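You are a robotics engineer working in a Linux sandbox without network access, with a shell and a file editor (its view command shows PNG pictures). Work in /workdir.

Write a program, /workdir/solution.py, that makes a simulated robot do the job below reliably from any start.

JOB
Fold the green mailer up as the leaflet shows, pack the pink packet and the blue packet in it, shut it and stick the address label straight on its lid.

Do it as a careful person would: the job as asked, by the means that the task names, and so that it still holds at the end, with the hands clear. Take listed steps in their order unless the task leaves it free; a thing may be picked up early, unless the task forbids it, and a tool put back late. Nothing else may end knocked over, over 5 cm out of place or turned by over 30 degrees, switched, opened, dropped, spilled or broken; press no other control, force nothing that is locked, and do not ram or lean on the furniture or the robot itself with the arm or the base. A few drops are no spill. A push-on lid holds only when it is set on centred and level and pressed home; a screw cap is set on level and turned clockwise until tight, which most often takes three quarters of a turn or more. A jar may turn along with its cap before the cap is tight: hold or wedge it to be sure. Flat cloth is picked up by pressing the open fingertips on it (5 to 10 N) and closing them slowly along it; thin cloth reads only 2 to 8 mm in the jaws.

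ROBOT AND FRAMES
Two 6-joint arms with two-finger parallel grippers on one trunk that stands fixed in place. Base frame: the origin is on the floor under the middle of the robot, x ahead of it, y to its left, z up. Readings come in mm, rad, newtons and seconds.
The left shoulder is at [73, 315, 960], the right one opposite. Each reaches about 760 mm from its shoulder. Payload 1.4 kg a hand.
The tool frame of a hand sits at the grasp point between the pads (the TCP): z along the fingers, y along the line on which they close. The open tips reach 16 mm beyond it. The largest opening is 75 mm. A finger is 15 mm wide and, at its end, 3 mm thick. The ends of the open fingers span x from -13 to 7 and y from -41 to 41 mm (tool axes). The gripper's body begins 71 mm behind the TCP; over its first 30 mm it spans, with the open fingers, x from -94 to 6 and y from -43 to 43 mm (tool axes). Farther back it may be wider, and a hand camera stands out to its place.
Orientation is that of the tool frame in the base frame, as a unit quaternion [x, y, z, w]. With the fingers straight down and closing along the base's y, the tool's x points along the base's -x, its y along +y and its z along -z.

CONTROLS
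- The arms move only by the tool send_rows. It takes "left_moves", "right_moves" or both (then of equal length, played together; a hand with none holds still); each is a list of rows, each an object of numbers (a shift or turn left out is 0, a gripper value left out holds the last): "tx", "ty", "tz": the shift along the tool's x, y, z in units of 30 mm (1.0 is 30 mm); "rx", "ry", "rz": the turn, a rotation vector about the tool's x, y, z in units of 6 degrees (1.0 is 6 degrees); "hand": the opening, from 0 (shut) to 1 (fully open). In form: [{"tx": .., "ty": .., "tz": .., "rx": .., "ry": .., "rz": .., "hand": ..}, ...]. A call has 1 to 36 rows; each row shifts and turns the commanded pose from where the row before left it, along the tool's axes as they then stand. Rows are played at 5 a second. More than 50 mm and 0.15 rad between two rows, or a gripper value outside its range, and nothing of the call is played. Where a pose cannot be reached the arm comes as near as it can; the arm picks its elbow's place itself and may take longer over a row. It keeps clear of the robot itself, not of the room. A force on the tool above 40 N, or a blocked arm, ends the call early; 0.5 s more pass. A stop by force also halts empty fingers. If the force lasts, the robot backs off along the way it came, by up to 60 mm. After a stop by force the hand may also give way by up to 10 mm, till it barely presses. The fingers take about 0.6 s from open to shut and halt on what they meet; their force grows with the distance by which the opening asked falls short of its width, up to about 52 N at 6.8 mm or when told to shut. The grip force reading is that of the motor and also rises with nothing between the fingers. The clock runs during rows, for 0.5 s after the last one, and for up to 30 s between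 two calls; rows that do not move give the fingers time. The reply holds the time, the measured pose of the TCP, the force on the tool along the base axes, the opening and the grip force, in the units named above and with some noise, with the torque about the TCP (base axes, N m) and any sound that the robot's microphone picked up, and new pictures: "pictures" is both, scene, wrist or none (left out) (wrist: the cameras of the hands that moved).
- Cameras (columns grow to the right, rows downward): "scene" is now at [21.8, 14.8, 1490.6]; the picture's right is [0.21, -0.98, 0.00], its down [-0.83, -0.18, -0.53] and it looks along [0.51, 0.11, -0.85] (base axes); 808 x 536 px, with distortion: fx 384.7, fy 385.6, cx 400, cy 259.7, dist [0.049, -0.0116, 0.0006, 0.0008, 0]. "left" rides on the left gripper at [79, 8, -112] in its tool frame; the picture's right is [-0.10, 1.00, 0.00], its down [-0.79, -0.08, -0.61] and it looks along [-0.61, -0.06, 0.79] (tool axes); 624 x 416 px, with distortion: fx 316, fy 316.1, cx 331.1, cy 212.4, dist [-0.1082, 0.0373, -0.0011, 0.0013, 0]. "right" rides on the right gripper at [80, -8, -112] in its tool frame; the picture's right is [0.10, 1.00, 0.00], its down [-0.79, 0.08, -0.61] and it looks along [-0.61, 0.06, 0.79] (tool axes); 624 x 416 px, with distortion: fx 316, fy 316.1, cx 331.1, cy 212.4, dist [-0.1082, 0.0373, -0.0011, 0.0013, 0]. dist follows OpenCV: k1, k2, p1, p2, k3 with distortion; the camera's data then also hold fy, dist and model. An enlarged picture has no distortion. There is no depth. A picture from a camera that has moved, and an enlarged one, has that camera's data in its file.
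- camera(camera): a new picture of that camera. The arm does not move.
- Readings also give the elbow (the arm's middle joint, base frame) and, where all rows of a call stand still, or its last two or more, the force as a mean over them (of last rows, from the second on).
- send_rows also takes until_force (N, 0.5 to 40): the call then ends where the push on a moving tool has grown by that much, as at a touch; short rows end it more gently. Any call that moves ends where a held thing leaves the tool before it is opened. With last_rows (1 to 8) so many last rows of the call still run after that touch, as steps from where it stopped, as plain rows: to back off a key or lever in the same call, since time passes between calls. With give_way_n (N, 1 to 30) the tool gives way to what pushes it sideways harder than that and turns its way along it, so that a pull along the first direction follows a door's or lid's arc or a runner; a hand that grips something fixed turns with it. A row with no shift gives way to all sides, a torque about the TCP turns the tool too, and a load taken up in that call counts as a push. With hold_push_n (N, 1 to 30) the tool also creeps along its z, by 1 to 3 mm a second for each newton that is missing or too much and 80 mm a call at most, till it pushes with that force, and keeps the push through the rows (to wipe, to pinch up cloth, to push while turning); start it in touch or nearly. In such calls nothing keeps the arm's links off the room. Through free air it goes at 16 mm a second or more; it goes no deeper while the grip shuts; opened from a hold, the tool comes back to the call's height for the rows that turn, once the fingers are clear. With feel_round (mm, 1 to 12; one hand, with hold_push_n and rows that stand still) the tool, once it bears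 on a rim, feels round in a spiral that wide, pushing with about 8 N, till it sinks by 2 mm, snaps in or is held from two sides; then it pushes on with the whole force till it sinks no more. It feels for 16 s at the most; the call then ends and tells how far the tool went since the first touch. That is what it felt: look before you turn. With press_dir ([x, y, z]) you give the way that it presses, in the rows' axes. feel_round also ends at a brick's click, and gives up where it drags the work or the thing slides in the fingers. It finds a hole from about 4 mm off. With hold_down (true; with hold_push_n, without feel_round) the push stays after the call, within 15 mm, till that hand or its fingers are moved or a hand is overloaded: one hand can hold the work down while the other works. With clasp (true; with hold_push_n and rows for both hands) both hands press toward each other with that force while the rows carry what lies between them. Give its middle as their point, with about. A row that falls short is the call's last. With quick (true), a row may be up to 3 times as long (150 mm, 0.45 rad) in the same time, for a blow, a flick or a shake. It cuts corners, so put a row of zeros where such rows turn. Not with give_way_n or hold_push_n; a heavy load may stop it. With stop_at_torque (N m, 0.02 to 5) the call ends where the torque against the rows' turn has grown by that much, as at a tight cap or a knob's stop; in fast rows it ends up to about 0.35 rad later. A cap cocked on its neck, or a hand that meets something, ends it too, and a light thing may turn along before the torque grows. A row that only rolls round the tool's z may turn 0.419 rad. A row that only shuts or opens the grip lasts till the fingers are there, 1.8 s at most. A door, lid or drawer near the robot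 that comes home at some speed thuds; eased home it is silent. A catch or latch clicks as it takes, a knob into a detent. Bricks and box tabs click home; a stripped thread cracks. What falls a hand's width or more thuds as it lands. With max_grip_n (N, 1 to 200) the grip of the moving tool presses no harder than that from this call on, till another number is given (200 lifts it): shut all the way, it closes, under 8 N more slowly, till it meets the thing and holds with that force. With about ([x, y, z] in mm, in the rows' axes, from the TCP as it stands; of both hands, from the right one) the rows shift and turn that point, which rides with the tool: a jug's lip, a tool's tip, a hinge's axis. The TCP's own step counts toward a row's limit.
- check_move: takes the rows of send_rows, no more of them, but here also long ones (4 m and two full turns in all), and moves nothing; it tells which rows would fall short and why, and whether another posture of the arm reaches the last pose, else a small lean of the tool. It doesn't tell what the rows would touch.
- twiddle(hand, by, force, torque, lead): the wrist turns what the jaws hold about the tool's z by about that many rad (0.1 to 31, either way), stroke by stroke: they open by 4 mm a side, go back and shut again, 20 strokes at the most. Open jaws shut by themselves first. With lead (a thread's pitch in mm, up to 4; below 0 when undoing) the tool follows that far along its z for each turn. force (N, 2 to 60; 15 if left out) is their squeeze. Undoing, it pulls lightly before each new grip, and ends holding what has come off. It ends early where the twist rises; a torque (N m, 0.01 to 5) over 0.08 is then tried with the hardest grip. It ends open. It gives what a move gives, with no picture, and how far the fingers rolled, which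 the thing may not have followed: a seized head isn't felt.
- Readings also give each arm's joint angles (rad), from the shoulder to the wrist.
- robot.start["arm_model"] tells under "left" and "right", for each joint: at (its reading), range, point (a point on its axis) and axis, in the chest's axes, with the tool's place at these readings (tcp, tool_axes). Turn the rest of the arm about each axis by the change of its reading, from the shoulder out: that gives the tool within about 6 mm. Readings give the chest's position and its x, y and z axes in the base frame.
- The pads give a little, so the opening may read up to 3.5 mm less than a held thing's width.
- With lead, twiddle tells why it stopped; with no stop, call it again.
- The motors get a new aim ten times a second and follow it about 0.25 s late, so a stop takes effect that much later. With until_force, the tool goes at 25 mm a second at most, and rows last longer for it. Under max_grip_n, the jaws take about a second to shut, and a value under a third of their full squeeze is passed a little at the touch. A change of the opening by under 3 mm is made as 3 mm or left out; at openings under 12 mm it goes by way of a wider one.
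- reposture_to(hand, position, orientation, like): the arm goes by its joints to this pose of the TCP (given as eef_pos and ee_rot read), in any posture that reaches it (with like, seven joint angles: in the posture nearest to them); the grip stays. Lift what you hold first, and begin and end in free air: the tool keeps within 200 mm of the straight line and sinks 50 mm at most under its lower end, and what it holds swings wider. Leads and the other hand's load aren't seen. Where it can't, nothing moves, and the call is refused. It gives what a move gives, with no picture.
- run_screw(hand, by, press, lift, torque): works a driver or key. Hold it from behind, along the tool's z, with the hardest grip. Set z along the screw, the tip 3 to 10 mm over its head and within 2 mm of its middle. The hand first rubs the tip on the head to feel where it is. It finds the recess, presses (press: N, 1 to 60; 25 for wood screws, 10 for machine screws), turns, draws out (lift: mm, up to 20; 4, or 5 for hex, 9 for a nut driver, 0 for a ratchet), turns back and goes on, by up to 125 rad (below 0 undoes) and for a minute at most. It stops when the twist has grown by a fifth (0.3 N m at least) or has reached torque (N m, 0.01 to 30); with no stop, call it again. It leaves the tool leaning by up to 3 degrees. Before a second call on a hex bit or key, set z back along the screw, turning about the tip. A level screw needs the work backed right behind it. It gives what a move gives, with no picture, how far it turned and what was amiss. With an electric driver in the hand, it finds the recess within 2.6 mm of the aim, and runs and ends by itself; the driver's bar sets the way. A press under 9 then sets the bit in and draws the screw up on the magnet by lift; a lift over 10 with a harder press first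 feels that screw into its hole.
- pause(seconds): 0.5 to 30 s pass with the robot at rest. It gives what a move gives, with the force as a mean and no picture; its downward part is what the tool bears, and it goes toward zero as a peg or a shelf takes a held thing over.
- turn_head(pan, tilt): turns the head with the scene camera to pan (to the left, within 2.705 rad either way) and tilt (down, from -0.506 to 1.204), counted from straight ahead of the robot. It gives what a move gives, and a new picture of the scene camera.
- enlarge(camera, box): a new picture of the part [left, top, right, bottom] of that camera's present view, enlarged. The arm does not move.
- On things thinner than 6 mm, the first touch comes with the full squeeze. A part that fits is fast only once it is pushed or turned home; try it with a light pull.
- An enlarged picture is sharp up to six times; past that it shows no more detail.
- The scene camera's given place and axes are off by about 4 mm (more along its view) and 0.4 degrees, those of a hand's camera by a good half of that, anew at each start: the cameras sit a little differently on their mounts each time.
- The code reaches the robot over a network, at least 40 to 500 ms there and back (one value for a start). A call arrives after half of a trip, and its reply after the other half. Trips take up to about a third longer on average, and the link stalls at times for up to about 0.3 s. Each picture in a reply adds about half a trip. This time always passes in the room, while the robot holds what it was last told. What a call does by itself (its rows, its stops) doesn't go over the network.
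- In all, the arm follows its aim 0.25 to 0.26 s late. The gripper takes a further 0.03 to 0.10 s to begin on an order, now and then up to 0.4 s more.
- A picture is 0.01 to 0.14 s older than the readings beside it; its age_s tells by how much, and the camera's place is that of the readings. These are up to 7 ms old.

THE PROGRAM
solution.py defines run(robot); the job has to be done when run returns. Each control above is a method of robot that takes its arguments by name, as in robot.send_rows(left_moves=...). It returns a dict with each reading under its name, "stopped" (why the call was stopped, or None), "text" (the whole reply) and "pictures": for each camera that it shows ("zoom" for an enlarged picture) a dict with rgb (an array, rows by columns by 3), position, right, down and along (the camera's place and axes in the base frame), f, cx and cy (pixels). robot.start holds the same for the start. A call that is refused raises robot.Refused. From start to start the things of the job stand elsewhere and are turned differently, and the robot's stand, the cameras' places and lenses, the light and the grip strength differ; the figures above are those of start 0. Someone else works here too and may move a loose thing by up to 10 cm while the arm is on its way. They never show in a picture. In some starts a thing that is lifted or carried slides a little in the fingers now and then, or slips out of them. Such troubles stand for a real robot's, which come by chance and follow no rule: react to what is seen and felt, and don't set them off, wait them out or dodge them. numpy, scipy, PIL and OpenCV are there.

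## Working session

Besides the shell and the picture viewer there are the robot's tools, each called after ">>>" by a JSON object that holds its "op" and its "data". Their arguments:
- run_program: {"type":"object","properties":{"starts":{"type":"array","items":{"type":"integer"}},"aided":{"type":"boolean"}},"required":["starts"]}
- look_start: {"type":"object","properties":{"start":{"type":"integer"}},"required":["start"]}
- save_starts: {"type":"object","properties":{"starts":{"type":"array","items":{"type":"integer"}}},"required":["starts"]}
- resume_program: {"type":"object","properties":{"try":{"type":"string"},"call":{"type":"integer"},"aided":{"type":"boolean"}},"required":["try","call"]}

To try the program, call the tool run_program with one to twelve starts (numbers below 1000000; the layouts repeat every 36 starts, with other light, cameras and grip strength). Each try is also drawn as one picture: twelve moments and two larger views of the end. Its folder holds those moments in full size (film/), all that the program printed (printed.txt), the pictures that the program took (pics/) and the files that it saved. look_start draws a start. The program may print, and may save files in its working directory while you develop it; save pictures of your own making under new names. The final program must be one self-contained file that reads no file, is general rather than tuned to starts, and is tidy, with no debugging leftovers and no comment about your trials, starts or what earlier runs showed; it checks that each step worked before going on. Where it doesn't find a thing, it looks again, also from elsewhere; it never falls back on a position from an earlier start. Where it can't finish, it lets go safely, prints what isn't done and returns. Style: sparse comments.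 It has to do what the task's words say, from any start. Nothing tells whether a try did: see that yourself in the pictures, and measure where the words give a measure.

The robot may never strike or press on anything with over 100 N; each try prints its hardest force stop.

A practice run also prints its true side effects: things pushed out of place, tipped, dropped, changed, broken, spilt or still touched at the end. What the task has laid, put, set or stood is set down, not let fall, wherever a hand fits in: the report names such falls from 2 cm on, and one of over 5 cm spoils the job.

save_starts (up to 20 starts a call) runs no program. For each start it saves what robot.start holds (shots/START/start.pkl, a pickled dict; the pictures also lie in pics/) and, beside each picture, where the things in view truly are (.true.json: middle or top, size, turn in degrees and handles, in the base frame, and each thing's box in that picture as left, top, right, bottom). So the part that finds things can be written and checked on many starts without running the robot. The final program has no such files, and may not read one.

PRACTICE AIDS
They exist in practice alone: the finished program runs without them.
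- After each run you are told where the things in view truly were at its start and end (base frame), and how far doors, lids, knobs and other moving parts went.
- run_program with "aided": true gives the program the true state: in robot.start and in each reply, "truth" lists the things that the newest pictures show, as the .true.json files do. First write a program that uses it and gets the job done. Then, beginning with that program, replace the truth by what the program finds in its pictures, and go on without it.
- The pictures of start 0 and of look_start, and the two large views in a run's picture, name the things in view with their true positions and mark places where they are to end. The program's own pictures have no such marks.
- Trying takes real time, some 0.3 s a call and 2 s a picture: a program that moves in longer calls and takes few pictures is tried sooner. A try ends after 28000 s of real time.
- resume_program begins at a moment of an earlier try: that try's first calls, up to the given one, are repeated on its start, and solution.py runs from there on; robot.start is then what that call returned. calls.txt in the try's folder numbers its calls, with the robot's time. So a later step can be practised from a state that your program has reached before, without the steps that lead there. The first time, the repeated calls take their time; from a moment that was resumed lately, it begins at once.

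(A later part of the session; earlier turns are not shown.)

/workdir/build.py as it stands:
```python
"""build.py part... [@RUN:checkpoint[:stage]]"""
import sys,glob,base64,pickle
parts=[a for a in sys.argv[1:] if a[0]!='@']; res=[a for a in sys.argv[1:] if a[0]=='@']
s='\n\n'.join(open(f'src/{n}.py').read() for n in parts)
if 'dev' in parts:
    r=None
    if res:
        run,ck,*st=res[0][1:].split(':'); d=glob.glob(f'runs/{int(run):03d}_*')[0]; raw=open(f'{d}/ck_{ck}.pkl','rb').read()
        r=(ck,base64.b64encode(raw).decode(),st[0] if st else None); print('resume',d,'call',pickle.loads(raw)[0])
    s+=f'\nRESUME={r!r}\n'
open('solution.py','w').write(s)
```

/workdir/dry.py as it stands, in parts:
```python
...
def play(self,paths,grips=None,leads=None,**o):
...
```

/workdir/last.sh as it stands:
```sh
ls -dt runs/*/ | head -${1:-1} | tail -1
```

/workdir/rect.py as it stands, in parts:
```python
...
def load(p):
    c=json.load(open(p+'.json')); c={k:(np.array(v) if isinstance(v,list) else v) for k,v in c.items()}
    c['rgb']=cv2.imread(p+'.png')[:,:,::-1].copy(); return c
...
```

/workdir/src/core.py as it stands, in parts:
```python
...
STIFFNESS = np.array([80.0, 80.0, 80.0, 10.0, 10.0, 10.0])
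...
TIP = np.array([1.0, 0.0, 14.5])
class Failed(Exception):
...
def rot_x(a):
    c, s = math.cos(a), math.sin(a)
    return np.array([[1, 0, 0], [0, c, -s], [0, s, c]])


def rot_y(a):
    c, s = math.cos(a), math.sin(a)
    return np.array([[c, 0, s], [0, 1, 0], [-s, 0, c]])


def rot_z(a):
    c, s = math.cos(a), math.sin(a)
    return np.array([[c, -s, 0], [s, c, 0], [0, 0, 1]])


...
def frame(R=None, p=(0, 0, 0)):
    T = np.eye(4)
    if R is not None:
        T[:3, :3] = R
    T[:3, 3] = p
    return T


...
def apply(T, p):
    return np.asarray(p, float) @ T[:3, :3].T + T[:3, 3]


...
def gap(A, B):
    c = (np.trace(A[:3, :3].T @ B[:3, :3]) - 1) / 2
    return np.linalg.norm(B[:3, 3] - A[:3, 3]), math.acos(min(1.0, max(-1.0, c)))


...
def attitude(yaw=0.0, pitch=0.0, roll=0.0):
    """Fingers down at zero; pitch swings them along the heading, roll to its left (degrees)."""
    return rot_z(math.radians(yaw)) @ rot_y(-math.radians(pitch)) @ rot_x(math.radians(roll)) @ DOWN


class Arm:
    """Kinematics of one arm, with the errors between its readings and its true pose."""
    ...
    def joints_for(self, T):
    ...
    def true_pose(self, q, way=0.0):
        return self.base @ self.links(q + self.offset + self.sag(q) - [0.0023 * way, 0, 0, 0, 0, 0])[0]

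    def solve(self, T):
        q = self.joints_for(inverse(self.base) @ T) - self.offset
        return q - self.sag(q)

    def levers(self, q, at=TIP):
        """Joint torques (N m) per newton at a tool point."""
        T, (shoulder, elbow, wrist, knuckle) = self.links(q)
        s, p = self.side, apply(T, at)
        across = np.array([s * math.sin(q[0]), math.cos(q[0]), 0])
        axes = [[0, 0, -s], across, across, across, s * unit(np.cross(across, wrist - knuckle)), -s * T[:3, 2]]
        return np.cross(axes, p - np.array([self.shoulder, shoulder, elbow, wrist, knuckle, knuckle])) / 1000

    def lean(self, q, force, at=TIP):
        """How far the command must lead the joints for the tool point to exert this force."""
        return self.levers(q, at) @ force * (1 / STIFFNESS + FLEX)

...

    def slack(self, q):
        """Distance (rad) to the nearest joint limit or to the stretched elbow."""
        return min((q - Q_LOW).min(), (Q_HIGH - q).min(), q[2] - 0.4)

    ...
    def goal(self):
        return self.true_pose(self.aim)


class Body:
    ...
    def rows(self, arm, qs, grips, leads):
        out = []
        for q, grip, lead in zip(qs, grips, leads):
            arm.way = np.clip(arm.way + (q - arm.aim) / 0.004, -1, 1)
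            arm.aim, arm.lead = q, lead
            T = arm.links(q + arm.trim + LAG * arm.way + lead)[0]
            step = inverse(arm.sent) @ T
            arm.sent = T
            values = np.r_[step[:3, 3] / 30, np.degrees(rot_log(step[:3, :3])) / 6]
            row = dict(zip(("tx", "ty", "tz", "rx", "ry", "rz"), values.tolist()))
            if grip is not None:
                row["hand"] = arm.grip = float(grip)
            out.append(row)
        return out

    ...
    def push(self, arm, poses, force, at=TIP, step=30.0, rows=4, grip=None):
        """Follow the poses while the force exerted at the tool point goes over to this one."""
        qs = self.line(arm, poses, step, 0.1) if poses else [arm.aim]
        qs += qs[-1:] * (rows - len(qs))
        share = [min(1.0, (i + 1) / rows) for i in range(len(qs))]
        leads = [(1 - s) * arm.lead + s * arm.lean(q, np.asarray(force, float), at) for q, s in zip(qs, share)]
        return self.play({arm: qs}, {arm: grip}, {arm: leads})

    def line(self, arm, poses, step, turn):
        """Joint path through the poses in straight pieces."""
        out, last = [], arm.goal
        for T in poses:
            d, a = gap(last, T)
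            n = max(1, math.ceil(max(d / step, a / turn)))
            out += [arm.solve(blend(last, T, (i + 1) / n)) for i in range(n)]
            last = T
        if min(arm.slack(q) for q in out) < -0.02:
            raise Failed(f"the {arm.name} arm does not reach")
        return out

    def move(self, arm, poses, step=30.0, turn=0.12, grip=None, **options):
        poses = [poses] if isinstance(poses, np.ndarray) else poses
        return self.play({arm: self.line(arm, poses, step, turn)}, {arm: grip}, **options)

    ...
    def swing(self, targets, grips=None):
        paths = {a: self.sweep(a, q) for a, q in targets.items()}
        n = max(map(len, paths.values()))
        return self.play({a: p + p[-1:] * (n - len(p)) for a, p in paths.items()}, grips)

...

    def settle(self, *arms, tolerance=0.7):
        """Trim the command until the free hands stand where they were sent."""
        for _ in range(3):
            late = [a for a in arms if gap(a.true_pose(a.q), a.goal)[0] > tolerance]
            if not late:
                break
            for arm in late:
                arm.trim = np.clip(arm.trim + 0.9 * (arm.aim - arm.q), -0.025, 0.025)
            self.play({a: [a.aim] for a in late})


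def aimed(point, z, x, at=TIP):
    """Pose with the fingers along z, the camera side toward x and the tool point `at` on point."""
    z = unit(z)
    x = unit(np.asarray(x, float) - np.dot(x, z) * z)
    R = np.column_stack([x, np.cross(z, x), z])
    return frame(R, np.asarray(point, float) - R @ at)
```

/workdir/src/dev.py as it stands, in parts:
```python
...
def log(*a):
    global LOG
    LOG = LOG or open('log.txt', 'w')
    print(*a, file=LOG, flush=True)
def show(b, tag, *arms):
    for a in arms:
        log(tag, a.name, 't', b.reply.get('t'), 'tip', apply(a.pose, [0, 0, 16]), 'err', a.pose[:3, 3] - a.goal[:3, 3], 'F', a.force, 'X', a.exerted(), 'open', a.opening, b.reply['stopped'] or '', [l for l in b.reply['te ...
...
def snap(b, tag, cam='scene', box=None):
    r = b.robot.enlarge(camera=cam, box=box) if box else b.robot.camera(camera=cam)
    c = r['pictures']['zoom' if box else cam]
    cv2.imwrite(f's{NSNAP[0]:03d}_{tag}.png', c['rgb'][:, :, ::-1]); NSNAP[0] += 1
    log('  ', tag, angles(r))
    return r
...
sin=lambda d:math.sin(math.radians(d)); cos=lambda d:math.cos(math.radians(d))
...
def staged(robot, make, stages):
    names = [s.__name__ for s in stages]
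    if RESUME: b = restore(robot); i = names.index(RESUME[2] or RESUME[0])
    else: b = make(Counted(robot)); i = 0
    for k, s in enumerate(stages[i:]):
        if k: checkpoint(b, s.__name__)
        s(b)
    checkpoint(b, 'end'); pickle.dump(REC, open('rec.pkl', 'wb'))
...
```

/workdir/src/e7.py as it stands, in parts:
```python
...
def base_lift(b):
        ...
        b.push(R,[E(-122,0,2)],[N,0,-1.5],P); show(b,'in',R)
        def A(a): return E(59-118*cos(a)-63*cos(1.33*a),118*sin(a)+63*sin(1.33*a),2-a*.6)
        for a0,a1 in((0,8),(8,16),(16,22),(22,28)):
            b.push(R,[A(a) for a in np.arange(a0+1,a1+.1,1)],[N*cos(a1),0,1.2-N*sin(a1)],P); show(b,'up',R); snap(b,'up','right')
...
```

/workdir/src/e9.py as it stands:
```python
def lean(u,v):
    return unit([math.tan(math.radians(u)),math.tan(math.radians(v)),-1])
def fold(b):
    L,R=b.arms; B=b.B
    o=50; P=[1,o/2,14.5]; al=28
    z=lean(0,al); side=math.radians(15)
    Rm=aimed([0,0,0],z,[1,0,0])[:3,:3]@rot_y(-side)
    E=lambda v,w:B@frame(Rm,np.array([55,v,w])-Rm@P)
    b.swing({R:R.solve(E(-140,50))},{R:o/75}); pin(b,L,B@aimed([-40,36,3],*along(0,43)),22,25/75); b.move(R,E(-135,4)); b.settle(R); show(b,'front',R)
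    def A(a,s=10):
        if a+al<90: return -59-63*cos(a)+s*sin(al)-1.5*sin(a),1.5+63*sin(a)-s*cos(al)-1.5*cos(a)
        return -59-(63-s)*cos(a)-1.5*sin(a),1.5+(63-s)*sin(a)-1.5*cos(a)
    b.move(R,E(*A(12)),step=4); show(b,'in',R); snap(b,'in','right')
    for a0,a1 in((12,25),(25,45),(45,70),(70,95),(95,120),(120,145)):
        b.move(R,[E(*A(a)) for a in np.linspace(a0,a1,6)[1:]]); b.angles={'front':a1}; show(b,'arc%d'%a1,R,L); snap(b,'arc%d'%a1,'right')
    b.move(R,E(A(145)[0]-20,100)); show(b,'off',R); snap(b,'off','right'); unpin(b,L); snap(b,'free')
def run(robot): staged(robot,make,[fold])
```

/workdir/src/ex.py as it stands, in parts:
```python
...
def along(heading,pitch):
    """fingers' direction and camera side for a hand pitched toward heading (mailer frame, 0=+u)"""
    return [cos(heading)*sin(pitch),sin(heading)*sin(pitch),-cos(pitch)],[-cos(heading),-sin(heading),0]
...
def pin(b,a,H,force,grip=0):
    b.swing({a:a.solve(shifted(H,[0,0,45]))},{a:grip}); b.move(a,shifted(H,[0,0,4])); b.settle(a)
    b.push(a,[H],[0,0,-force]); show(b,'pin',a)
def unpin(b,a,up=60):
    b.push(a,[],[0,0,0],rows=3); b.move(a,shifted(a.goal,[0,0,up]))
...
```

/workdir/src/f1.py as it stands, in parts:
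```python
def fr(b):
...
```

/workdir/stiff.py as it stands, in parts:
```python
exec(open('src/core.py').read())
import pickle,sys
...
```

```bash
cd /workdir && cat > tmp/fr.py <<'EOF'
import pickle,numpy as np,cv2
np.set_printoptions(precision=2,suppress=True,linewidth=170)
W,H=250,150
rowsim=[]
for s in(25,2,47):
    D=pickle.load(open(f'runs/032_start{s}/fr.pkl','rb'))
    for a in(0,1):
        cmd=np.degrees([d[a][1] for d in D]); q=np.degrees([d[a][3] for d in D]); qr=np.degrees([d[a][2] for d in D])
        tr=cmd-q; dq=np.diff(q,axis=0,prepend=q[:1]); dc=np.diff(cmd,axis=0,prepend=cmd[:1])
        ims=[]
        for j in range(6):
            im=np.full((H,W,3),255,np.uint8); cv2.line(im,(0,H//2),(W,H//2),(200,200,200)); cv2.line(im,(W//2,0),(W//2,H),(200,200,200)); cv2.rectangle(im,(0,0),(W,H),(0,0,0))
            for y in(-.5,.5): cv2.line(im,(0,int(H/2-y*70)),(W,int(H/2-y*70)),(230,230,230))
            for x,y in zip(dq[1:,j],tr[1:,j]): cv2.circle(im,(int(W/2+np.arcsinh(x*5)*22),int(H/2-y*70)),2,(200,0,0),-1)
            cv2.putText(im,f'{s} {a} j{j+1}',(3,12),0,.4,(0,0,0)); ims.append(im)
        rowsim.append(np.hstack(ims))
        print(s,a,'read-q',(qr-q).std(0),'pos',np.array([np.median(tr[dq[:,j]>.3,j]) for j in range(6)]),'neg',np.array([np.median(tr[dq[:,j]<-.3,j]) for j in range(6)]))
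cv2.imwrite('tmp/a.png',np.vstack(rowsim))
EOF
python3 tmp/fr.py
```

```text
25 0 read-q [0.05 0.05 0.07 0.08 0.06 0.07] pos [0.11 0.49 0.29 0.19 0.17 0.31] neg [-0.21 -0.54 -0.44 -0.15 -0.29 -0.28]
25 1 read-q [0.06 0.05 0.06 0.07 0.07 0.06] pos [0.16 0.42 0.29 0.21 0.36 0.22] neg [-0.28 -0.68 -0.32 -0.17 -0.29 -0.29]
2 0 read-q [0.05 0.05 0.06 0.08 0.05 0.07] pos [0.12 0.32 0.23 0.3  0.35 0.19] neg [-0.3  -0.51 -0.24 -0.16 -0.4  -0.34]
2 1 read-q [0.04 0.06 0.07 0.07 0.06 0.05] pos [0.19 0.38 0.25 0.27 0.4  0.16] neg [-0.22 -0.45 -0.39 -0.21 -0.25 -0.23]
47 0 read-q [0.04 0.06 0.07 0.08 0.06 0.06] pos [0.17 0.58 0.33 0.08 0.3  0.26] neg [-0.16 -0.33 -0.35 -0.43 -0.28 -0.27]
47 1 read-q [0.04 0.05 0.07 0.08 0.06 0.07] pos [0.23 0.56 0.15 0.33 0.32 0.32] neg [-0.17 -0.62 -0.55 -0.08 -0.17 -0.39]
```

View /workdir/tmp/a.png

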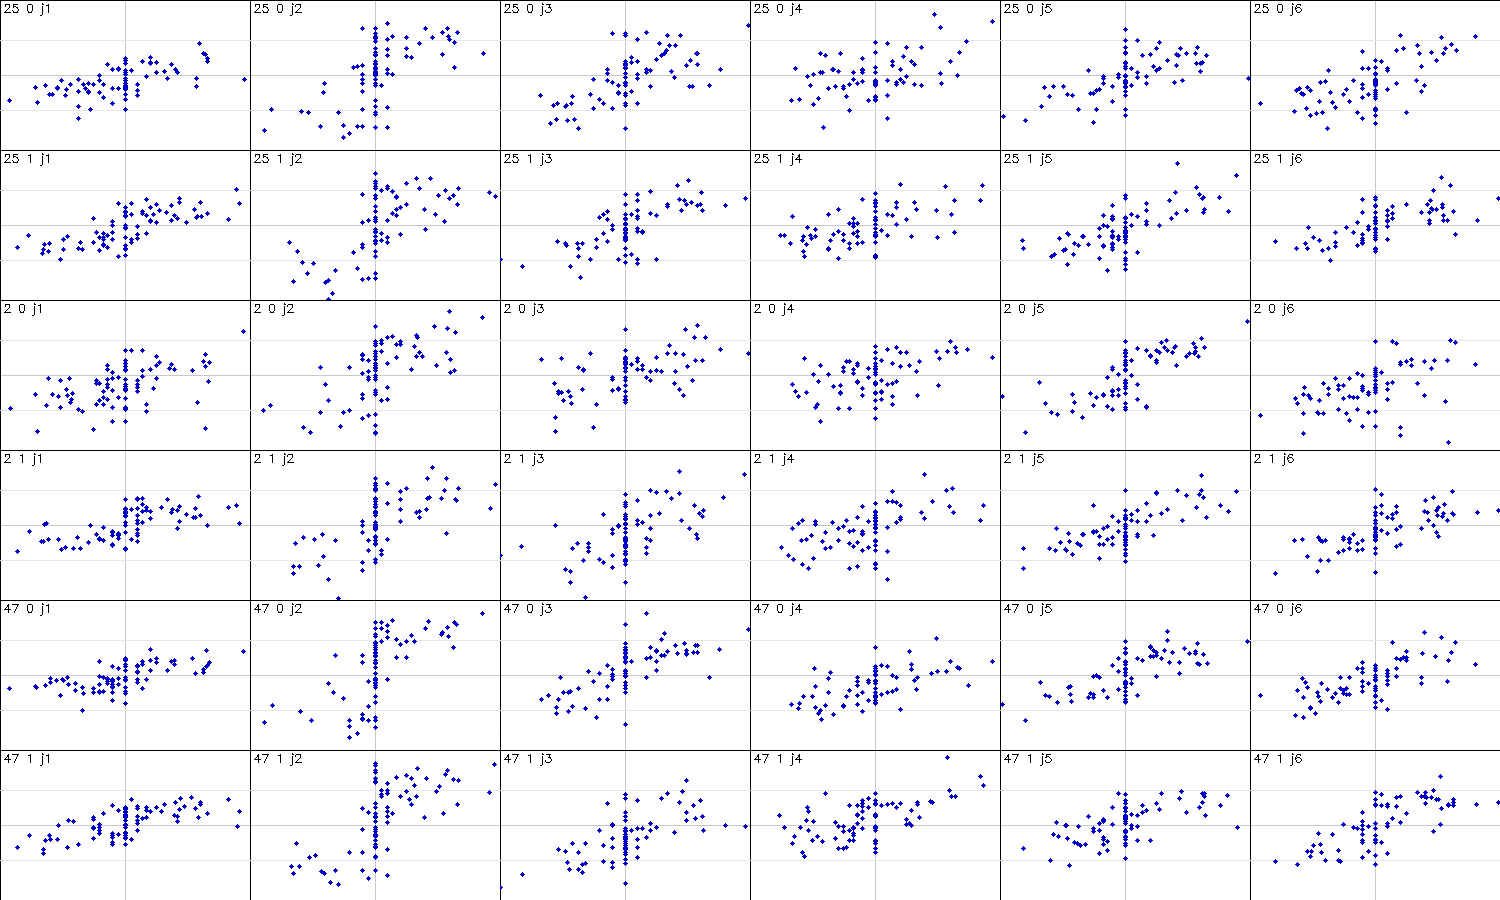

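```bash
cd /workdir && cat > tmp/fr2.py <<'EOF'
import pickle,numpy as np,cv2
np.set_printoptions(precision=2,suppress=True,linewidth=170)
W,H=740,130
D=pickle.load(open(f'runs/032_start25/fr.pkl','rb'))
cols=[]
for a in(0,1):
    cmd=np.degrees([d[a][1] for d in D]); q=np.degrees([d[a][3] for d in D])
    tr=cmd-q; dq=np.diff(q,axis=0,prepend=q[:1]); dc=np.diff(cmd,axis=0,prepend=cmd[:1])
    ims=[]
    for j in range(6):
        im=np.full((H,W,3),255,np.uint8); cv2.line(im,(0,H//2),(W,H//2),(200,200,200)); cv2.rectangle(im,(0,0),(W,H),(0,0,0))
        for k in range(0,90,15): cv2.line(im,(8*k+5,0),(8*k+5,H),(220,220,220))
        for k in range(90):
            x=dq[k,j]; c=(0,0,220) if x>.1 else (220,0,0) if x<-.1 else (170,170,170)
            cv2.circle(im,(8*k+5,int(H/2-tr[k,j]*70)),int(2+min(3,abs(x))),c,-1)
        ims.append(im)
    cols.append(np.vstack(ims))
cv2.imwrite('tmp/a.png',np.hstack(cols))
EOF
python3 tmp/fr2.py; sed -n 5,8p runs/032_start25/calls.txt | cut -c1-600
```

```text
5 8.1 s send_rows
6 9.9 s send_rows
7 11.4 s send_rows
8 12.8 s send_rows
```

View /workdir/tmp/a.png

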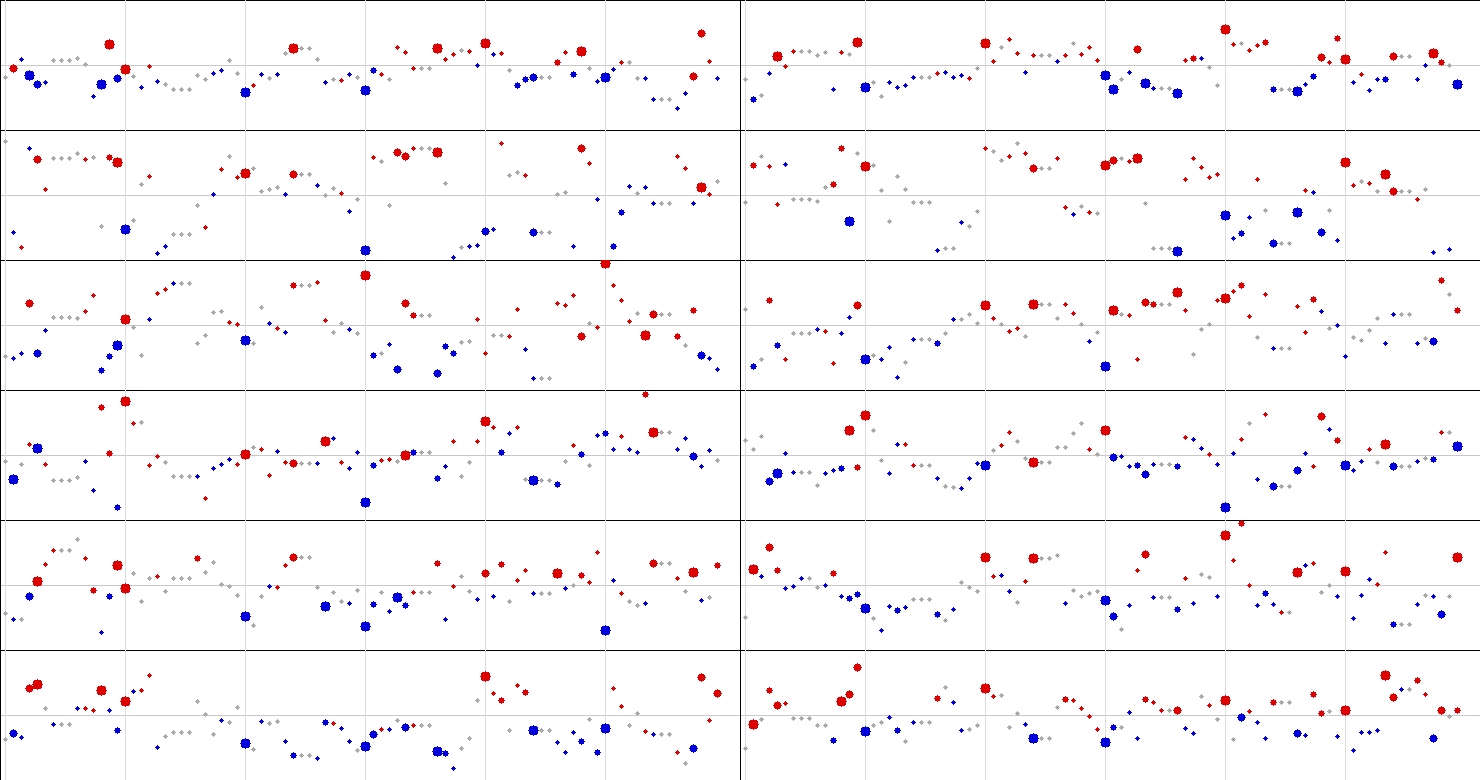

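```bash
cd /workdir && cat > src/f1.py <<'EOF'
def fr(b):
    out=[]
    L,R=b.arms
    homes={L:frame(attitude(-30,20,0),[380,200,920]),R:frame(attitude(30,20,0),[380,-200,920])}
    b.swing({a:a.solve(T) for a,T in homes.items()})
    global LAG
    LAG=np.zeros(6)
    for k in range(120):
        d=np.radians(.3)*(1 if k//30%2==0 else -1)*np.array([-1,-1,1,1,1,1.])
        n=1 if k<90 else 3
        b.play({a:[a.aim+d*(i+1)/n for i in range(n)] for a in b.arms})
        out.append([(b.reply['t'],a.joints_for(a.sent),a.joints_for(a.read),a.q,a.force) for a in b.arms])
    pickle.dump(out,open('fr.pkl','wb'))
def run(robot): staged(robot,make,[fr])
EOF
python3 build.py core blank dev cal25 ex f1
cat > tmp/fr3.py <<'EOF'
import pickle,numpy as np,cv2,glob
W,H=740,130
D=pickle.load(open(sorted(glob.glob('runs/*/fr.pkl'))[-1],'rb'))
cols=[]
for a in(0,1):
    cmd=np.degrees([d[a][1] for d in D]); q=np.degrees([d[a][3] for d in D])
    tr=cmd-q
    ims=[]
    for j in range(6):
        im=np.full((H,W,3),255,np.uint8); cv2.line(im,(0,H//2),(W,H//2),(200,200,200)); cv2.rectangle(im,(0,0),(W,H),(0,0,0))
        for p,c in enumerate([(0,0,220),(220,0,0),(0,140,255),(0,160,0)]):
            pts=np.c_[10+(cmd[p*30:p*30+30,j]-cmd[:,j].min())*78,H/2-tr[p*30:p*30+30,j]*70].astype(np.int32); cv2.polylines(im,[pts],False,c,2)
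        ims.append(im)
    cols.append(np.vstack(ims))
cv2.imwrite('tmp/a.png',np.hstack(cols))
EOF
```

```text
(no output)
```

>>> {"op": "run_program", "data": {"starts": [25]}}

```text
start 25: the program ran to its end; ended at 116 s after 121 calls; force stops 0; side effects: none; picture: runs/033_start25/film.png
truly, at the start (base frame, mm): green mailer middle [390.0, -9.0, 742.0], turned -90.0 degrees; pink packet middle [367.0, 291.0, 749.0], turned -114.0 degrees; green mailer inside top [394.0, -9.0, 743.0], turned -90.0 degrees; blue packet middle [596.0, 221.0, 749.0], turned 99.0 degrees; address label middle [543.0, -362.0, 815.0], turned -86.0 degrees; green mailer right front ear middle [301.0, -120.0, 742.0], turned to -0.0 degrees (shut 90.0, open 0.0); green mailer right outer wall middle [390.0, -129.0, 742.0], turned to 0.0 degrees (shut 90.0, open 0.0); green mailer right wall top middle [390.0, -163.0, 742.0], turned to -0.0 degrees (shut 90.0, open 0.0); green mailer right inner wall middle [390.0, -198.0, 742.0], turned to -0.0 degrees (shut 90.0, open 0.0); green mailer front wall middle [300.0, -9.0, 742.0], turned to -0.0 degrees (shut 90.0, open 0.0); green mailer left front ear middle [301.0, 102.0, 742.0], turned to 0.0 degrees (shut 90.0, open 0.0); green mailer right back ear middle [479.0, -120.0, 742.0], turned to -0.0 degrees (shut 90.0, open 0.0); green mailer left wall top middle [390.0, 146.0, 742.0], turned to -0.0 degrees (shut 90.0, open 0.0); green mailer left outer wall middle [390.0, 111.0, 742.0], turned to 0.0 degrees (shut 90.0, open 0.0); green mailer left inner wall middle [390.0, 181.0, 742.0], turned to -0.0 degrees (shut 90.0, open 0.0); green mailer back wall middle [481.0, -8.0, 742.0], turned to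 -0.1 degrees (shut 90.0, open 0.0)
truly, at the end (base frame, mm): green mailer middle [390.0, -9.0, 742.0], turned -90.0 degrees; pink packet middle [367.0, 291.0, 749.0], turned -114.0 degrees; green mailer inside top [394.0, -9.0, 743.0], turned -90.0 degrees; blue packet middle [596.0, 221.0, 749.0], turned 99.0 degrees; address label middle [543.0, -362.0, 815.0], turned -86.0 degrees; green mailer right inner wall middle [390.0, -198.0, 742.0], turned to -0.0 degrees (shut 90.0, open 0.0); green mailer left inner wall middle [390.0, 181.0, 742.0], turned to -0.0 degrees (shut 90.0, open 0.0); green mailer right wall top middle [390.0, -163.0, 742.0], turned to -0.0 degrees (shut 90.0, open 0.0); green mailer left wall top middle [390.0, 146.0, 742.0], turned to -0.0 degrees (shut 90.0, open 0.0); green mailer right outer wall middle [390.0, -129.0, 742.0], turned to 0.0 degrees (shut 90.0, open 0.0); green mailer left outer wall middle [390.0, 111.0, 742.0], turned to 0.0 degrees (shut 90.0, open 0.0); green mailer right front ear middle [301.0, -120.0, 742.0], turned to -0.0 degrees (shut 90.0, open 0.0); green mailer left front ear middle [301.0, 102.0, 742.0], turned to 0.0 degrees (shut 90.0, open 0.0); green mailer right back ear middle [479.0, -120.0, 742.0], turned to -0.0 degrees (shut 90.0, open 0.0); green mailer left back ear middle [479.0, 103.0, 742.0], turned to -0.0 degrees (shut 90.0, open 0.0); green mailer front wall middle [300.0, -9.0, 742.0], turned to -0.0 degrees (shut 90.0, open 0.0)
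truly, parts that move: green mailer right front ear turns from 90 (shut) to 0 (open) degrees: -0 at the start, -0 to -0 on the way, -0 at the end; green mailer right outer wall turns from 90 (shut) to 0 (open) degrees: 0 at the start, 0 to 0 on the way, 0 at the end; green mailer right wall top turns from 90 (shut) to 0 (open) degrees: -0 at the start, -0 to -0 on the way, -0 at the end; green mailer right inner wall turns from 90 (shut) to 0 (open) degrees: -0 at the start, -0 to -0 on the way, -0 at the end; green mailer front wall turns from 90 (shut) to 0 (open) degrees: -0 at the start, -0 to -0 on the way, -0 at the end; green mailer left front ear turns from 90 (shut) to 0 (open) degrees: 0 at the start, 0 to 0 on the way, 0 at the end; green mailer right back ear turns from 90 (shut) to 0 (open) degrees: -0 at the start, -0 to -0 on the way, -0 at the end; green mailer left wall top turns from 90 (shut) to 0 (open) degrees: -0 at the start, -0 to -0 on the way, -0 at the end
```

```bash
cd /workdir && python3 tmp/fr3.py
```

```text
(no output)
```

View /workdir/tmp/a.png

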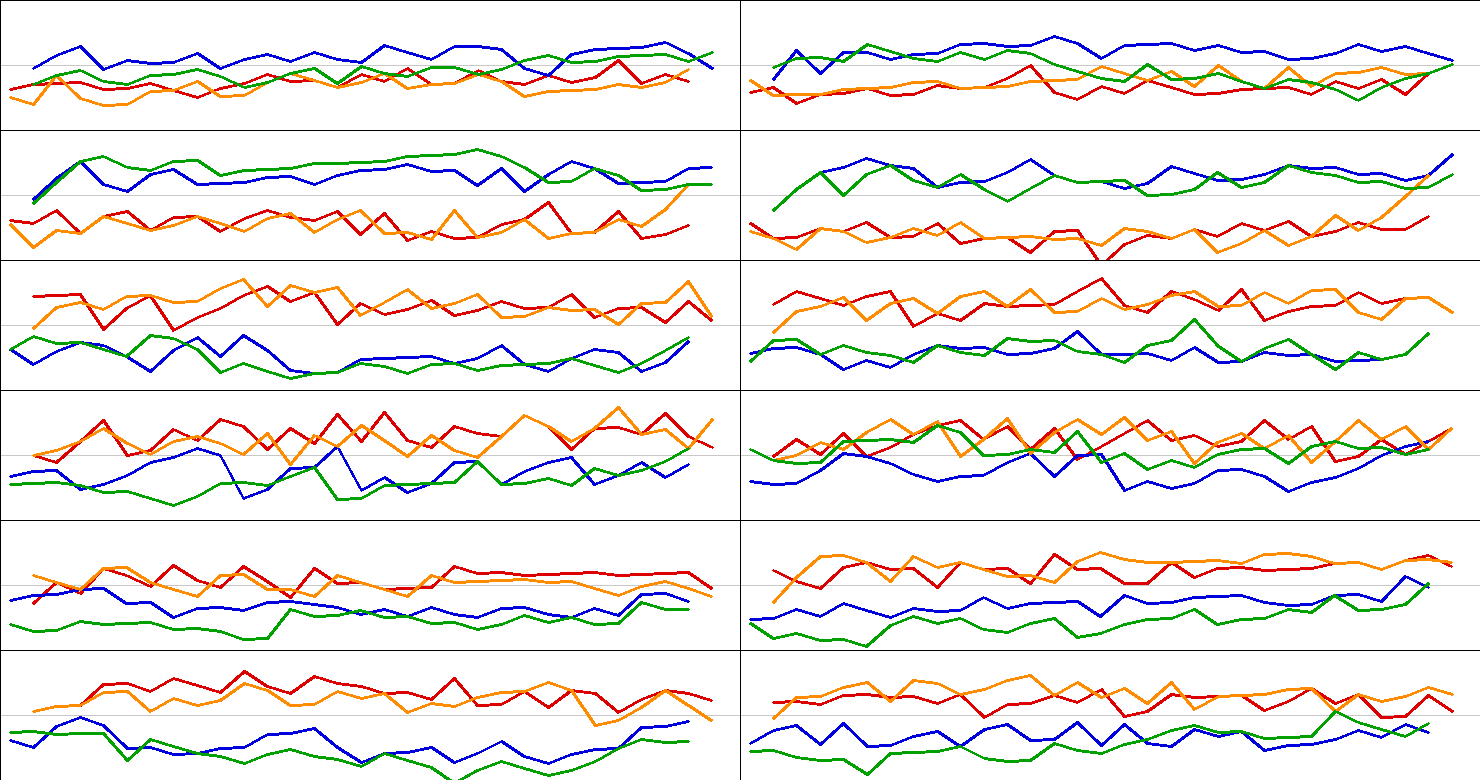

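```bash
cd /workdir
python3 - <<'EOF'
s=open('src/core.py').read()
i=s.index("    def settle(self"); j=s.index("def aimed(")
s=s[:i]+'''    def settle(self, *arms, tolerance=1.0, tries=4):
        """Work the joints against their friction until the free hands stand where they were sent."""
        for _ in range(tries):
            late = [a for a in arms if gap(a.true_pose(a.q), a.goal)[0] > tolerance]
            if not late:
                break
            for arm in late:
                miss = arm.aim - arm.q
                off, way = np.abs(miss) > 0.0012, np.sign(miss)
                further = off & (arm.way * way > 0.9)
                arm.trim = np.clip(np.where(further, arm.trim + 0.8 * miss, arm.trim * np.where(off, 0.5, 1)), -0.02, 0.02)
                arm.way = np.where(off, way, arm.way)
            self.play({a: [a.aim] for a in late})


'''+s[j:]
s=s.replace("            arm.aim, arm.lead = q, lead\n","            arm.trim = arm.trim * np.exp(-np.abs(q - arm.aim) / 0.05)\n            arm.aim, arm.lead = q, lead\n")
open('src/core.py','w').write(s)
s=open('src/e9.py').read()
s=s.replace("b.move(R,E(-135,4)); b.settle(R); show(b,'front',R)","b.move(R,E(-135,4)); b.settle(R); show(b,'front',R); b.push(R,[E(-132,1)],[0,0,-2],P)")
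s=s.replace("def A(a,s=10):","def A(a):\n        s=min(22,a*1.0)")
s=s.replace("b.move(R,E(*A(12)),step=4);","b.push(R,[E(-112,1)],[4,0,-2],P,step=4);")
s=s.replace("b.move(R,[E(*A(a)) for a in np.linspace(a0,a1,6)[1:]]);","b.push(R,[E(*A(a)) for a in np.linspace(a0,a1,6)[1:]],[4*max(sin(a1),cos(a1)),0,3*cos(a1)],P);").replace("((12,25),","((16,25),")
open('src/e9.py','w').write(s)
EOF
python3 build.py core blank dev cal25 ex e9 @30:end:fold && python3 dry.py | cut -c1-200 | tail -3
```

```text
resume runs/030_start25 call 95
arc145: slackR=0.89(3) table=18(l.camera) plate=153(r.body) hands=12(body/finger-1) [l.finger+1~back:3] [l.finger-1~front:2] [l.finger-1~(front ear, -1):2] [r.finger+1~front:-1]
off: slackR=0.91(3) table=18(l.camera) plate=157(r.finger+1) hands=22(body/finger-1) [l.finger+1~back:3] [l.finger-1~front:2] [l.finger-1~(front ear, -1):2]
== end: slackL=0.89(5) table=18(l.camera) plate=157(r.finger+1) hands=21(body/finger-1)
```

>>> {"op": "resume_program", "data": {"try": "runs/030_start25", "call": 95, "aided": true}}

```text
start 25: the program ran to its end; ended at 147 s after 28 calls; force stops 0; side effects: none; picture: runs/034_start25/film.png
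truly, at the start (base frame, mm): green mailer middle [390.0, -9.0, 742.0], turned -90.0 degrees; pink packet middle [367.0, 291.0, 749.0], turned -114.0 degrees; green mailer inside top [394.0, -9.0, 743.0], turned -90.0 degrees; blue packet middle [596.0, 221.0, 749.0], turned 99.0 degrees; address label middle [543.0, -362.0, 815.0], turned -86.0 degrees; green mailer right front ear middle [301.0, -120.0, 742.0], turned to -0.0 degrees (shut 90.0, open 0.0); green mailer right outer wall middle [390.0, -129.0, 742.0], turned to 0.0 degrees (shut 90.0, open 0.0); green mailer right wall top middle [390.0, -163.0, 742.0], turned to -0.0 degrees (shut 90.0, open 0.0); green mailer right inner wall middle [390.0, -198.0, 742.0], turned to -0.0 degrees (shut 90.0, open 0.0); green mailer front wall middle [300.0, -9.0, 742.0], turned to -0.0 degrees (shut 90.0, open 0.0); green mailer left front ear middle [301.0, 102.0, 742.0], turned to 0.0 degrees (shut 90.0, open 0.0); green mailer right back ear middle [479.0, -120.0, 742.0], turned to -0.0 degrees (shut 90.0, open 0.0); green mailer left wall top middle [390.0, 146.0, 742.0], turned to -0.0 degrees (shut 90.0, open 0.0); green mailer left outer wall middle [390.0, 111.0, 742.0], turned to 0.0 degrees (shut 90.0, open 0.0); green mailer left inner wall middle [390.0, 181.0, 742.0], turned to -0.0 degrees (shut 90.0, open 0.0); green mailer back wall middle [481.0, -8.0, 742.0], turned to -0.1 degrees (shut 90.0, open 0.0)
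truly, at the end (base frame, mm): green mailer middle [442.0, -13.0, 741.0], turned -83.0 degrees; pink packet middle [367.0, 291.0, 749.0], turned -114.0 degrees; green mailer inside top [446.0, -13.0, 743.0], turned -83.0 degrees; blue packet middle [596.0, 221.0, 749.0], turned 99.0 degrees; address label middle [543.0, -362.0, 815.0], turned -86.0 degrees; green mailer left outer wall middle [428.0, 106.0, 742.0], turned to 0.0 degrees (shut 90.0, open 0.0); green mailer back wall middle [532.0, -3.0, 741.0], turned to -0.0 degrees (shut 90.0, open 0.0); green mailer left back ear middle [518.0, 108.0, 742.0], turned to 0.0 degrees (shut 90.0, open 0.0); green mailer front wall middle [359.0, -23.0, 760.0], turned to 35.4 degrees (shut 90.0, open 0.0); green mailer right front ear middle [373.0, -134.0, 759.0], turned to 0.0 degrees (shut 90.0, open 0.0); green mailer left wall top middle [424.0, 140.0, 742.0], turned to -0.0 degrees (shut 90.0, open 0.0); green mailer left front ear middle [346.0, 87.0, 759.0], turned to 0.0 degrees (shut 90.0, open 0.0); green mailer right outer wall middle [457.0, -133.0, 742.0], turned to 0.0 degrees (shut 90.0, open 0.0); green mailer left inner wall middle [420.0, 174.0, 742.0], turned to -0.0 degrees (shut 90.0, open 0.0); green mailer right wall top middle [461.0, -167.0, 742.0], turned to 0.0 degrees (shut 90.0, open 0.0); green mailer left lid wing middle [609.0, 108.0, 742.0], turned to 0.0 degrees (shut 90.0, open 0.0)
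truly, parts that move: green mailer right front ear turns from 90 (shut) to 0 (open) degrees: -0 at the start, -0 to -0 on the way, 0 at the end; green mailer right outer wall turns from 90 (shut) to 0 (open) degrees: 0 at the start, 0 to 0.1 on the way, 0 at the end; green mailer right wall top turns from 90 (shut) to 0 (open) degrees: -0 at the start, -0 to -0 on the way, 0 at the end; green mailer right inner wall turns from 90 (shut) to 0 (open) degrees: -0 at the start, -0 to -0 on the way, 0 at the end; green mailer front wall turns from 90 (shut) to 0 (open) degrees: -0 at the start, -0 to 66.7 on the way, 35.4 at the end; green mailer left front ear turns from 90 (shut) to 0 (open) degrees: 0 at the start, 0 to 0 on the way, 0 at the end; green mailer right back ear turns from 90 (shut) to 0 (open) degrees: -0 at the start, -0 to -0 on the way, -0 at the end; green mailer left wall top turns from 90 (shut) to 0 (open) degrees: -0 at the start, -0 to -0 on the way, -0 at the end
```

```bash
cd /workdir && d=$(sh last.sh) && grep -v " left t" $d/log.txt
```

```text
front right t 128.0 tip [317.7 -63.7 753.8] err [-0.9  0.8 -0.9] F [ 0.6  1.8 -0.4] X [-0.6 -0.4  0.4] open 49.6  
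in right t 131.3 tip [321.8 -68.2 750.8] err [-18.9  -3.9  -0.4] F [-15.6  -3.   16.6] X [ 15.3   3.5 -15.8] open 50.1  
   in [430.0, -9.0, 741.0] -89.0 tilt 0 fwal=10.5
arc25 right t 133.2 tip [344.2 -65.5 762.3] err [-2.6 -1.3  4.4] F [-5.  -1.4  1.2] X [6.2 1.4 1.2] open 50.1  
   arc25 [433.0, -9.0, 741.0] -89.0 tilt 0 fwal=16.9
arc45 right t 135.0 tip [350.6 -68.2 770.7] err [-8.3 -4.2 -5.2] F [-5.3 -0.6 -1.5] X [3.7 0.  2.8] open 49.8  
   arc45 [435.0, -10.0, 741.0] -88.0 tilt 0 fwal=25.4
arc70 right t 136.9 tip [369.2 -72.8 783.1] err [-9.3 -8.8 -6.6] F [-5.5 -1.1 -0.9] X [5.7 1.3 1. ] open 49.8  
   arc70 [439.0, -12.0, 741.0] -85.0 tilt 0 fwal=43.8
arc95 right t 138.8 tip [390.7 -68.6 790.2] err [-5.7 -5.1 -2.7] F [-6.9 -1.6  1.4] X [ 7.   1.4 -3.7] open 49.8  
   arc95 [439.0, -12.0, 741.0] -85.0 tilt 0 fwal=65.4
arc120 right t 140.6 tip [397.2 -69.8 776.9] err [-15.7  -6.5 -11. ] F [-6.1 -0.8  0.2] X [ 6.9  0.7 -3. ] open 49.8  
   arc120 [439.0, -12.0, 741.0] -85.0 tilt 0 fwal=66.7
arc145 right t 142.5 tip [403.1 -71.6 759. ] err [-22.8  -8.4 -17.1] F [-5.2 -1.4  1.9] X [ 5.9  0.4 -2.6] open 49.8  
   arc145 [439.0, -12.0, 741.0] -85.0 tilt 0 fwal=65.1
off right t 143.9 tip [411.3 -69.7 851.5] err [ 3.9 -6.4  0.9] F [ 0.6 -0.7 -1.1] X [-1.  -0.3  2.7] open 49.6  
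   off [442.0, -13.0, 741.0] -83.0 tilt 0 fwal=35.4
   free [442.0, -13.0, 741.0] -83.0 tilt 0 fwal=35.4
== ck end call 123 t 146.4
```

```bash
cd /workdir
cat > tmp/reach.py <<'EOF'
exec(open('/workdir/src/core.py').read())
np.set_printoptions(linewidth=170)
sin=lambda d:math.sin(math.radians(d)); cos=lambda d:math.cos(math.radians(d))
R=Arm('right')
def ok(T,a=R):
    q=a.solve(T); return a.slack(q)>.06 and gap(a.true_pose(q),T)[0]<2
for yaw in(-70,-90,-110,-130):
  print('yaw',yaw,'cols y=-100,-50,0,50,100: theta range of a front-wall pinch')
  for x in(330,370,410,450):
    o=[]
    for y in(-100,-50,0,50,100):
        B=frame(rot_z(math.radians(yaw)),[x,y,740]); best=(0,)
        for sg in(0,15,30):
          for cam in(1,-1):
            good=[]
            for th in range(90,160,3):
                d=np.array([0,-cos(th),sin(th)]); back=d*cos(sg)+np.array([sin(sg),0,0])
                if not ok(B@aimed(np.array([45,-59,1.5])+25*d,-back,[cam,0,0])): break
                good.append(th)
            if good: best=max(best,(good[-1],-sg,cam))
        o.append(str(best))
    print(x,*o)
EOF
python3 tmp/reach.py; python3 - <<'EOF'
import json,glob
seen={}
for f in glob.glob('/workdir/shots/*/pics/*.true.json'):
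    for t in json.load(open(f))['things']:
        seen.setdefault(t['name'],(('handles' in t),t.get('shut_open'),t.get('size')))
for k,v in seen.items(): print(k,v)
EOF
```

```text
yaw -70 cols y=-100,-50,0,50,100: theta range of a front-wall pinch
330 (135, -15, -1) (135, -30, -1) (135, -30, -1) (135, -30, -1) (132, -30, -1)
370 (129, -30, -1) (129, -30, -1) (129, -30, -1) (126, -30, -1) (126, -30, -1)
410 (120, 0, 1) (120, -15, -1) (120, -30, -1) (120, -30, -1) (117, -30, -1)
450 (114, 0, 1) (114, -15, -1) (114, -30, -1) (114, -30, -1) (111, -30, -1)
yaw -90 cols y=-100,-50,0,50,100: theta range of a front-wall pinch
330 (150, -30, -1) (153, -30, -1) (147, -30, 1) (144, -30, 1) (144, -30, 1)
370 (144, -30, -1) (144, -30, -1) (138, -30, 1) (138, -30, 1) (135, -30, 1)
410 (135, -30, -1) (138, -30, -1) (132, -30, 1) (132, -30, 1) (126, -30, 1)
450 (129, -30, -1) (132, -30, -1) (132, -30, -1) (123, -30, 1) (117, -30, 1)
yaw -110 cols y=-100,-50,0,50,100: theta range of a front-wall pinch
330 (159, -30, 1) (159, -30, 1) (159, -30, 1) (159, -30, 1) (159, -30, 1)
370 (153, -30, 1) (156, -30, 1) (159, -30, 1) (159, -30, 1) (159, -30, 1)
410 (147, -30, 1) (150, -30, 1) (153, -30, 1) (153, -30, 1) (153, -30, 1)
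450 (141, -30, 1) (144, -30, 1) (144, -30, 1) (144, -30, 1) (141, -30, 1)
yaw -130 cols y=-100,-50,0,50,100: theta range of a front-wall pinch
330 (159, -15, 1) (159, 0, 1) (159, 0, 1) (159, 0, 1) (159, 0, 1)
370 (159, -15, 1) (159, -15, 1) (159, -15, 1) (159, -15, 1) (159, -15, 1)
410 (159, -30, 1) (159, -15, 1) (159, -15, 1) (159, -15, 1) (159, -15, 1)
450 (159, -30, 1) (159, -30, 1) (159, -30, 1) (159, -30, 1) (159, -30, 1)
green mailer (False, None, [176.0, 118.0, 3.0])
pink packet (False, None, [82.0, 50.0, 18.0])
green mailer inside (False, None, [132.0, 91.0])
blue packet (False, None, [82.0, 50.0, 18.0])
address label (False, None, [100.0, 92.0, 0.0])
green mailer right front ear (True, [90.0, 0.0], None)
green mailer right wall top (False, [90.0, 0.0], None)
green mailer right outer wall (False, [90.0, 0.0], None)
green mailer right inner wall (True, [90.0, 0.0], None)
green mailer left front ear (True, [90.0, 0.0], None)
green mailer front wall (False, [90.0, 0.0], None)
label feeder (False, None, [120.0, 118.0, 75.0])
green mailer left inner wall (True, [90.0, 0.0], None)
green mailer left wall top (False, [90.0, 0.0], None)
green mailer right back ear (True, [90.0, 0.0], None)
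green mailer left outer wall (False, [90.0, 0.0], None)
green mailer back wall (False, [90.0, 0.0], None)
green mailer left back ear (True, [90.0, 0.0], None)
green mailer tuck flap (True, [90.0, 0.0], None)
green mailer lid (False, [90.0, 0.0], None)
green mailer left lid wing (True, [90.0, 0.0], None)
green mailer right lid wing (True, [90.0, 0.0], None)
teal swab (False, None, [75.0, 5.0, 5.0])
```

```bash
cd /workdir && python3 - <<'EOF'
s=open('src/core.py').read()
s=s.replace('''    def slack(self, q):''','''    def shortfall(self, at=TIP):
        """The further force at a tool point that would bring it to its goal."""
        J = self.levers(self.q, at)
        miss = (apply(self.goal, at) - apply(self.true_pose(self.q), at)) / 1000
        return np.linalg.solve(J.T @ (J / STIFFNESS[:, None]), miss)

    def slack(self, q):''')
s=s.replace('''    def line(self, arm''','''    def steer(self, arm, poses, forces, at=TIP, grip=None):
        """Follow the poses, one a row, exerting these forces at the tool point."""
        qs = [arm.solve(T) for T in poses]
        if min(arm.slack(q) for q in qs) < -0.02:
            raise Failed(f"the {arm.name} arm does not reach")
        return self.play({arm: qs}, {arm: grip}, {arm: [arm.lean(q, f, at) for q, f in zip(qs, forces)]})

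    def line(self, arm''')
open('src/core.py','w').write(s)
EOF
cat > src/e9.py <<'EOF'
def fold(b):
    L,R=b.arms; B=b.B
    o=45; P=np.array([1,o/2,14.5]); al=30
    Rm=aimed([0,0,0],[0,sin(al),-cos(al)],[1,0,0])[:3,:3]@rot_y(-math.radians(20))
    E=lambda v,w:B@frame(Rm,np.array([32,v,w])-Rm@P)
    b.swing({R:R.solve(E(-135,50))},{R:o/75})
    pin(b,L,B@aimed([-12,40,3],*along(0,43)),22,20/75)
    b.move(R,E(-130,4)); b.settle(R); show(b,'front',R)
    def A(a):
        s=min(15,a*.8)
        if a+al<90: return -59-63*cos(a)+s*sin(al)-1.5*sin(a),1.5+63*sin(a)-s*cos(al)-1.5*cos(a)
        return -59-(63-s)*cos(a)-1.5*sin(a),1.5+(63-s)*sin(a)-1.5*cos(a)
    b.move(R,E(-118,4),step=4); b.settle(R,tries=2); show(b,'in',R)
    W=lambda a:B[:3,:3]@rot_x(-math.radians(a))
    F=np.array([0,3,3.]); M=lambda a:.44*a+5
    a0=14
    for a1 in(25,40,60,80,100,120,135,150,160,160):
        an=np.linspace(a0,a1,6)[1:]
        b.steer(R,[E(*A(a)) for a in an],[W(a)@(F*M(a)/M(a0)) for a in an],P)
        F=F*M(a1)/M(a0)+.7*W(a1).T@R.shortfall(P); F=np.clip(F,[-3,0,0],[3,12,20]); a0=a1; log('F',F)
        b.angles={'front':a1}; show(b,'arc%d'%a1,R); snap(b,'arc%d'%a1,'right')
    b.push(R,[E(*A(a)) for a in(140,120,100)],[0,0,0],P); b.move(R,E(-90,100)); show(b,'off',R); snap(b,'off','right'); unpin(b,L); snap(b,'free')
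def run(robot): staged(robot,make,[fold])
EOF
python3 build.py core blank dev cal25 ex e9 @30:end:fold && python3 dry.py | cut -c1-200
```

```text
resume runs/030_start25 call 95
pin: slackR=0.60(3) table=18(l.camera) plate=46(r.body) hands=43(finger-1/finger-1) slackL=0.71(4) [l.finger+1~back:2]
front: slackR=0.57(3) table=18(l.camera) plate=28(r.wrist) hands=45(body/finger-1) [l.finger+1~back:2]
in: slackR=0.58(3) table=18(l.camera) plate=31(r.wrist) hands=44(body/finger-1) [l.finger+1~back:2] [r.finger+1~front:-0]
arc25: slackR=0.63(3) table=18(l.camera) plate=45(r.wrist) hands=37(body/finger+1) [l.finger+1~back:2] [r.finger+1~front:-0]
arc40: slackR=0.66(3) table=18(l.camera) plate=57(r.wrist) hands=42(body/finger+1) [l.finger+1~back:2] [r.finger+1~front:-0]
arc60: slackR=0.70(3) table=18(l.camera) plate=84(r.body) hands=45(body/finger-1) [l.finger+1~back:2] [r.finger+1~front:0]
arc80: slackR=0.75(3) table=18(l.camera) plate=100(r.body) hands=32(body/finger-1) [l.finger+1~back:2] [r.finger+1~front:-0]
arc100: slackR=0.78(3) table=18(l.camera) plate=116(r.body) hands=18(body/finger-1) [l.finger+1~back:2] [r.finger+1~front:-0]
arc120: slackR=0.80(3) table=18(l.camera) plate=133(r.body) hands=4(finger-1/finger-1) [l.finger+1~back:2] [r.finger+1~front:-1]
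arc135: slackR=0.81(3) table=18(l.camera) plate=147(r.body) hands=-5(finger-1/finger-1) [l.finger+1~back:2] [r.finger+1~front:-1]
arc150: slackR=0.81(3) table=18(l.camera) plate=157(r.body) hands=-11(finger-1/finger-1) [l.finger+1~back:2] [l.finger-1~front:3] [r.finger+1~front:-1]
arc160: slackR=0.80(3) table=18(l.camera) plate=164(r.wrist) hands=-14(finger-1/finger-1) [l.finger+1~back:2] [l.finger-1~front:4] [r.finger+1~front:-1]
arc160: slackR=0.81(3) table=18(l.camera) plate=164(r.wrist) hands=-14(finger-1/finger-1) [l.finger+1~back:2] [l.finger-1~front:4] [r.finger+1~front:-1]
ROW TOO LONG 49.490830643267635 0.16198073350017195
ROW TOO LONG 47.25069349245404 0.16286299002351134
ROW TOO LONG 44.3282673593273 0.16184223208865053
ROW TOO LONG 49.81911176199527 0.16258560714620937
off: slackR=0.78(3) table=18(l.camera) plate=108(r.finger+1) hands=-7(finger-1/finger-1) [l.finger+1~back:2] [l.finger-1~front:4]
== end: slackL=0.90(5) table=18(l.camera) plate=108(r.finger+1) hands=45(body/finger-1)
```

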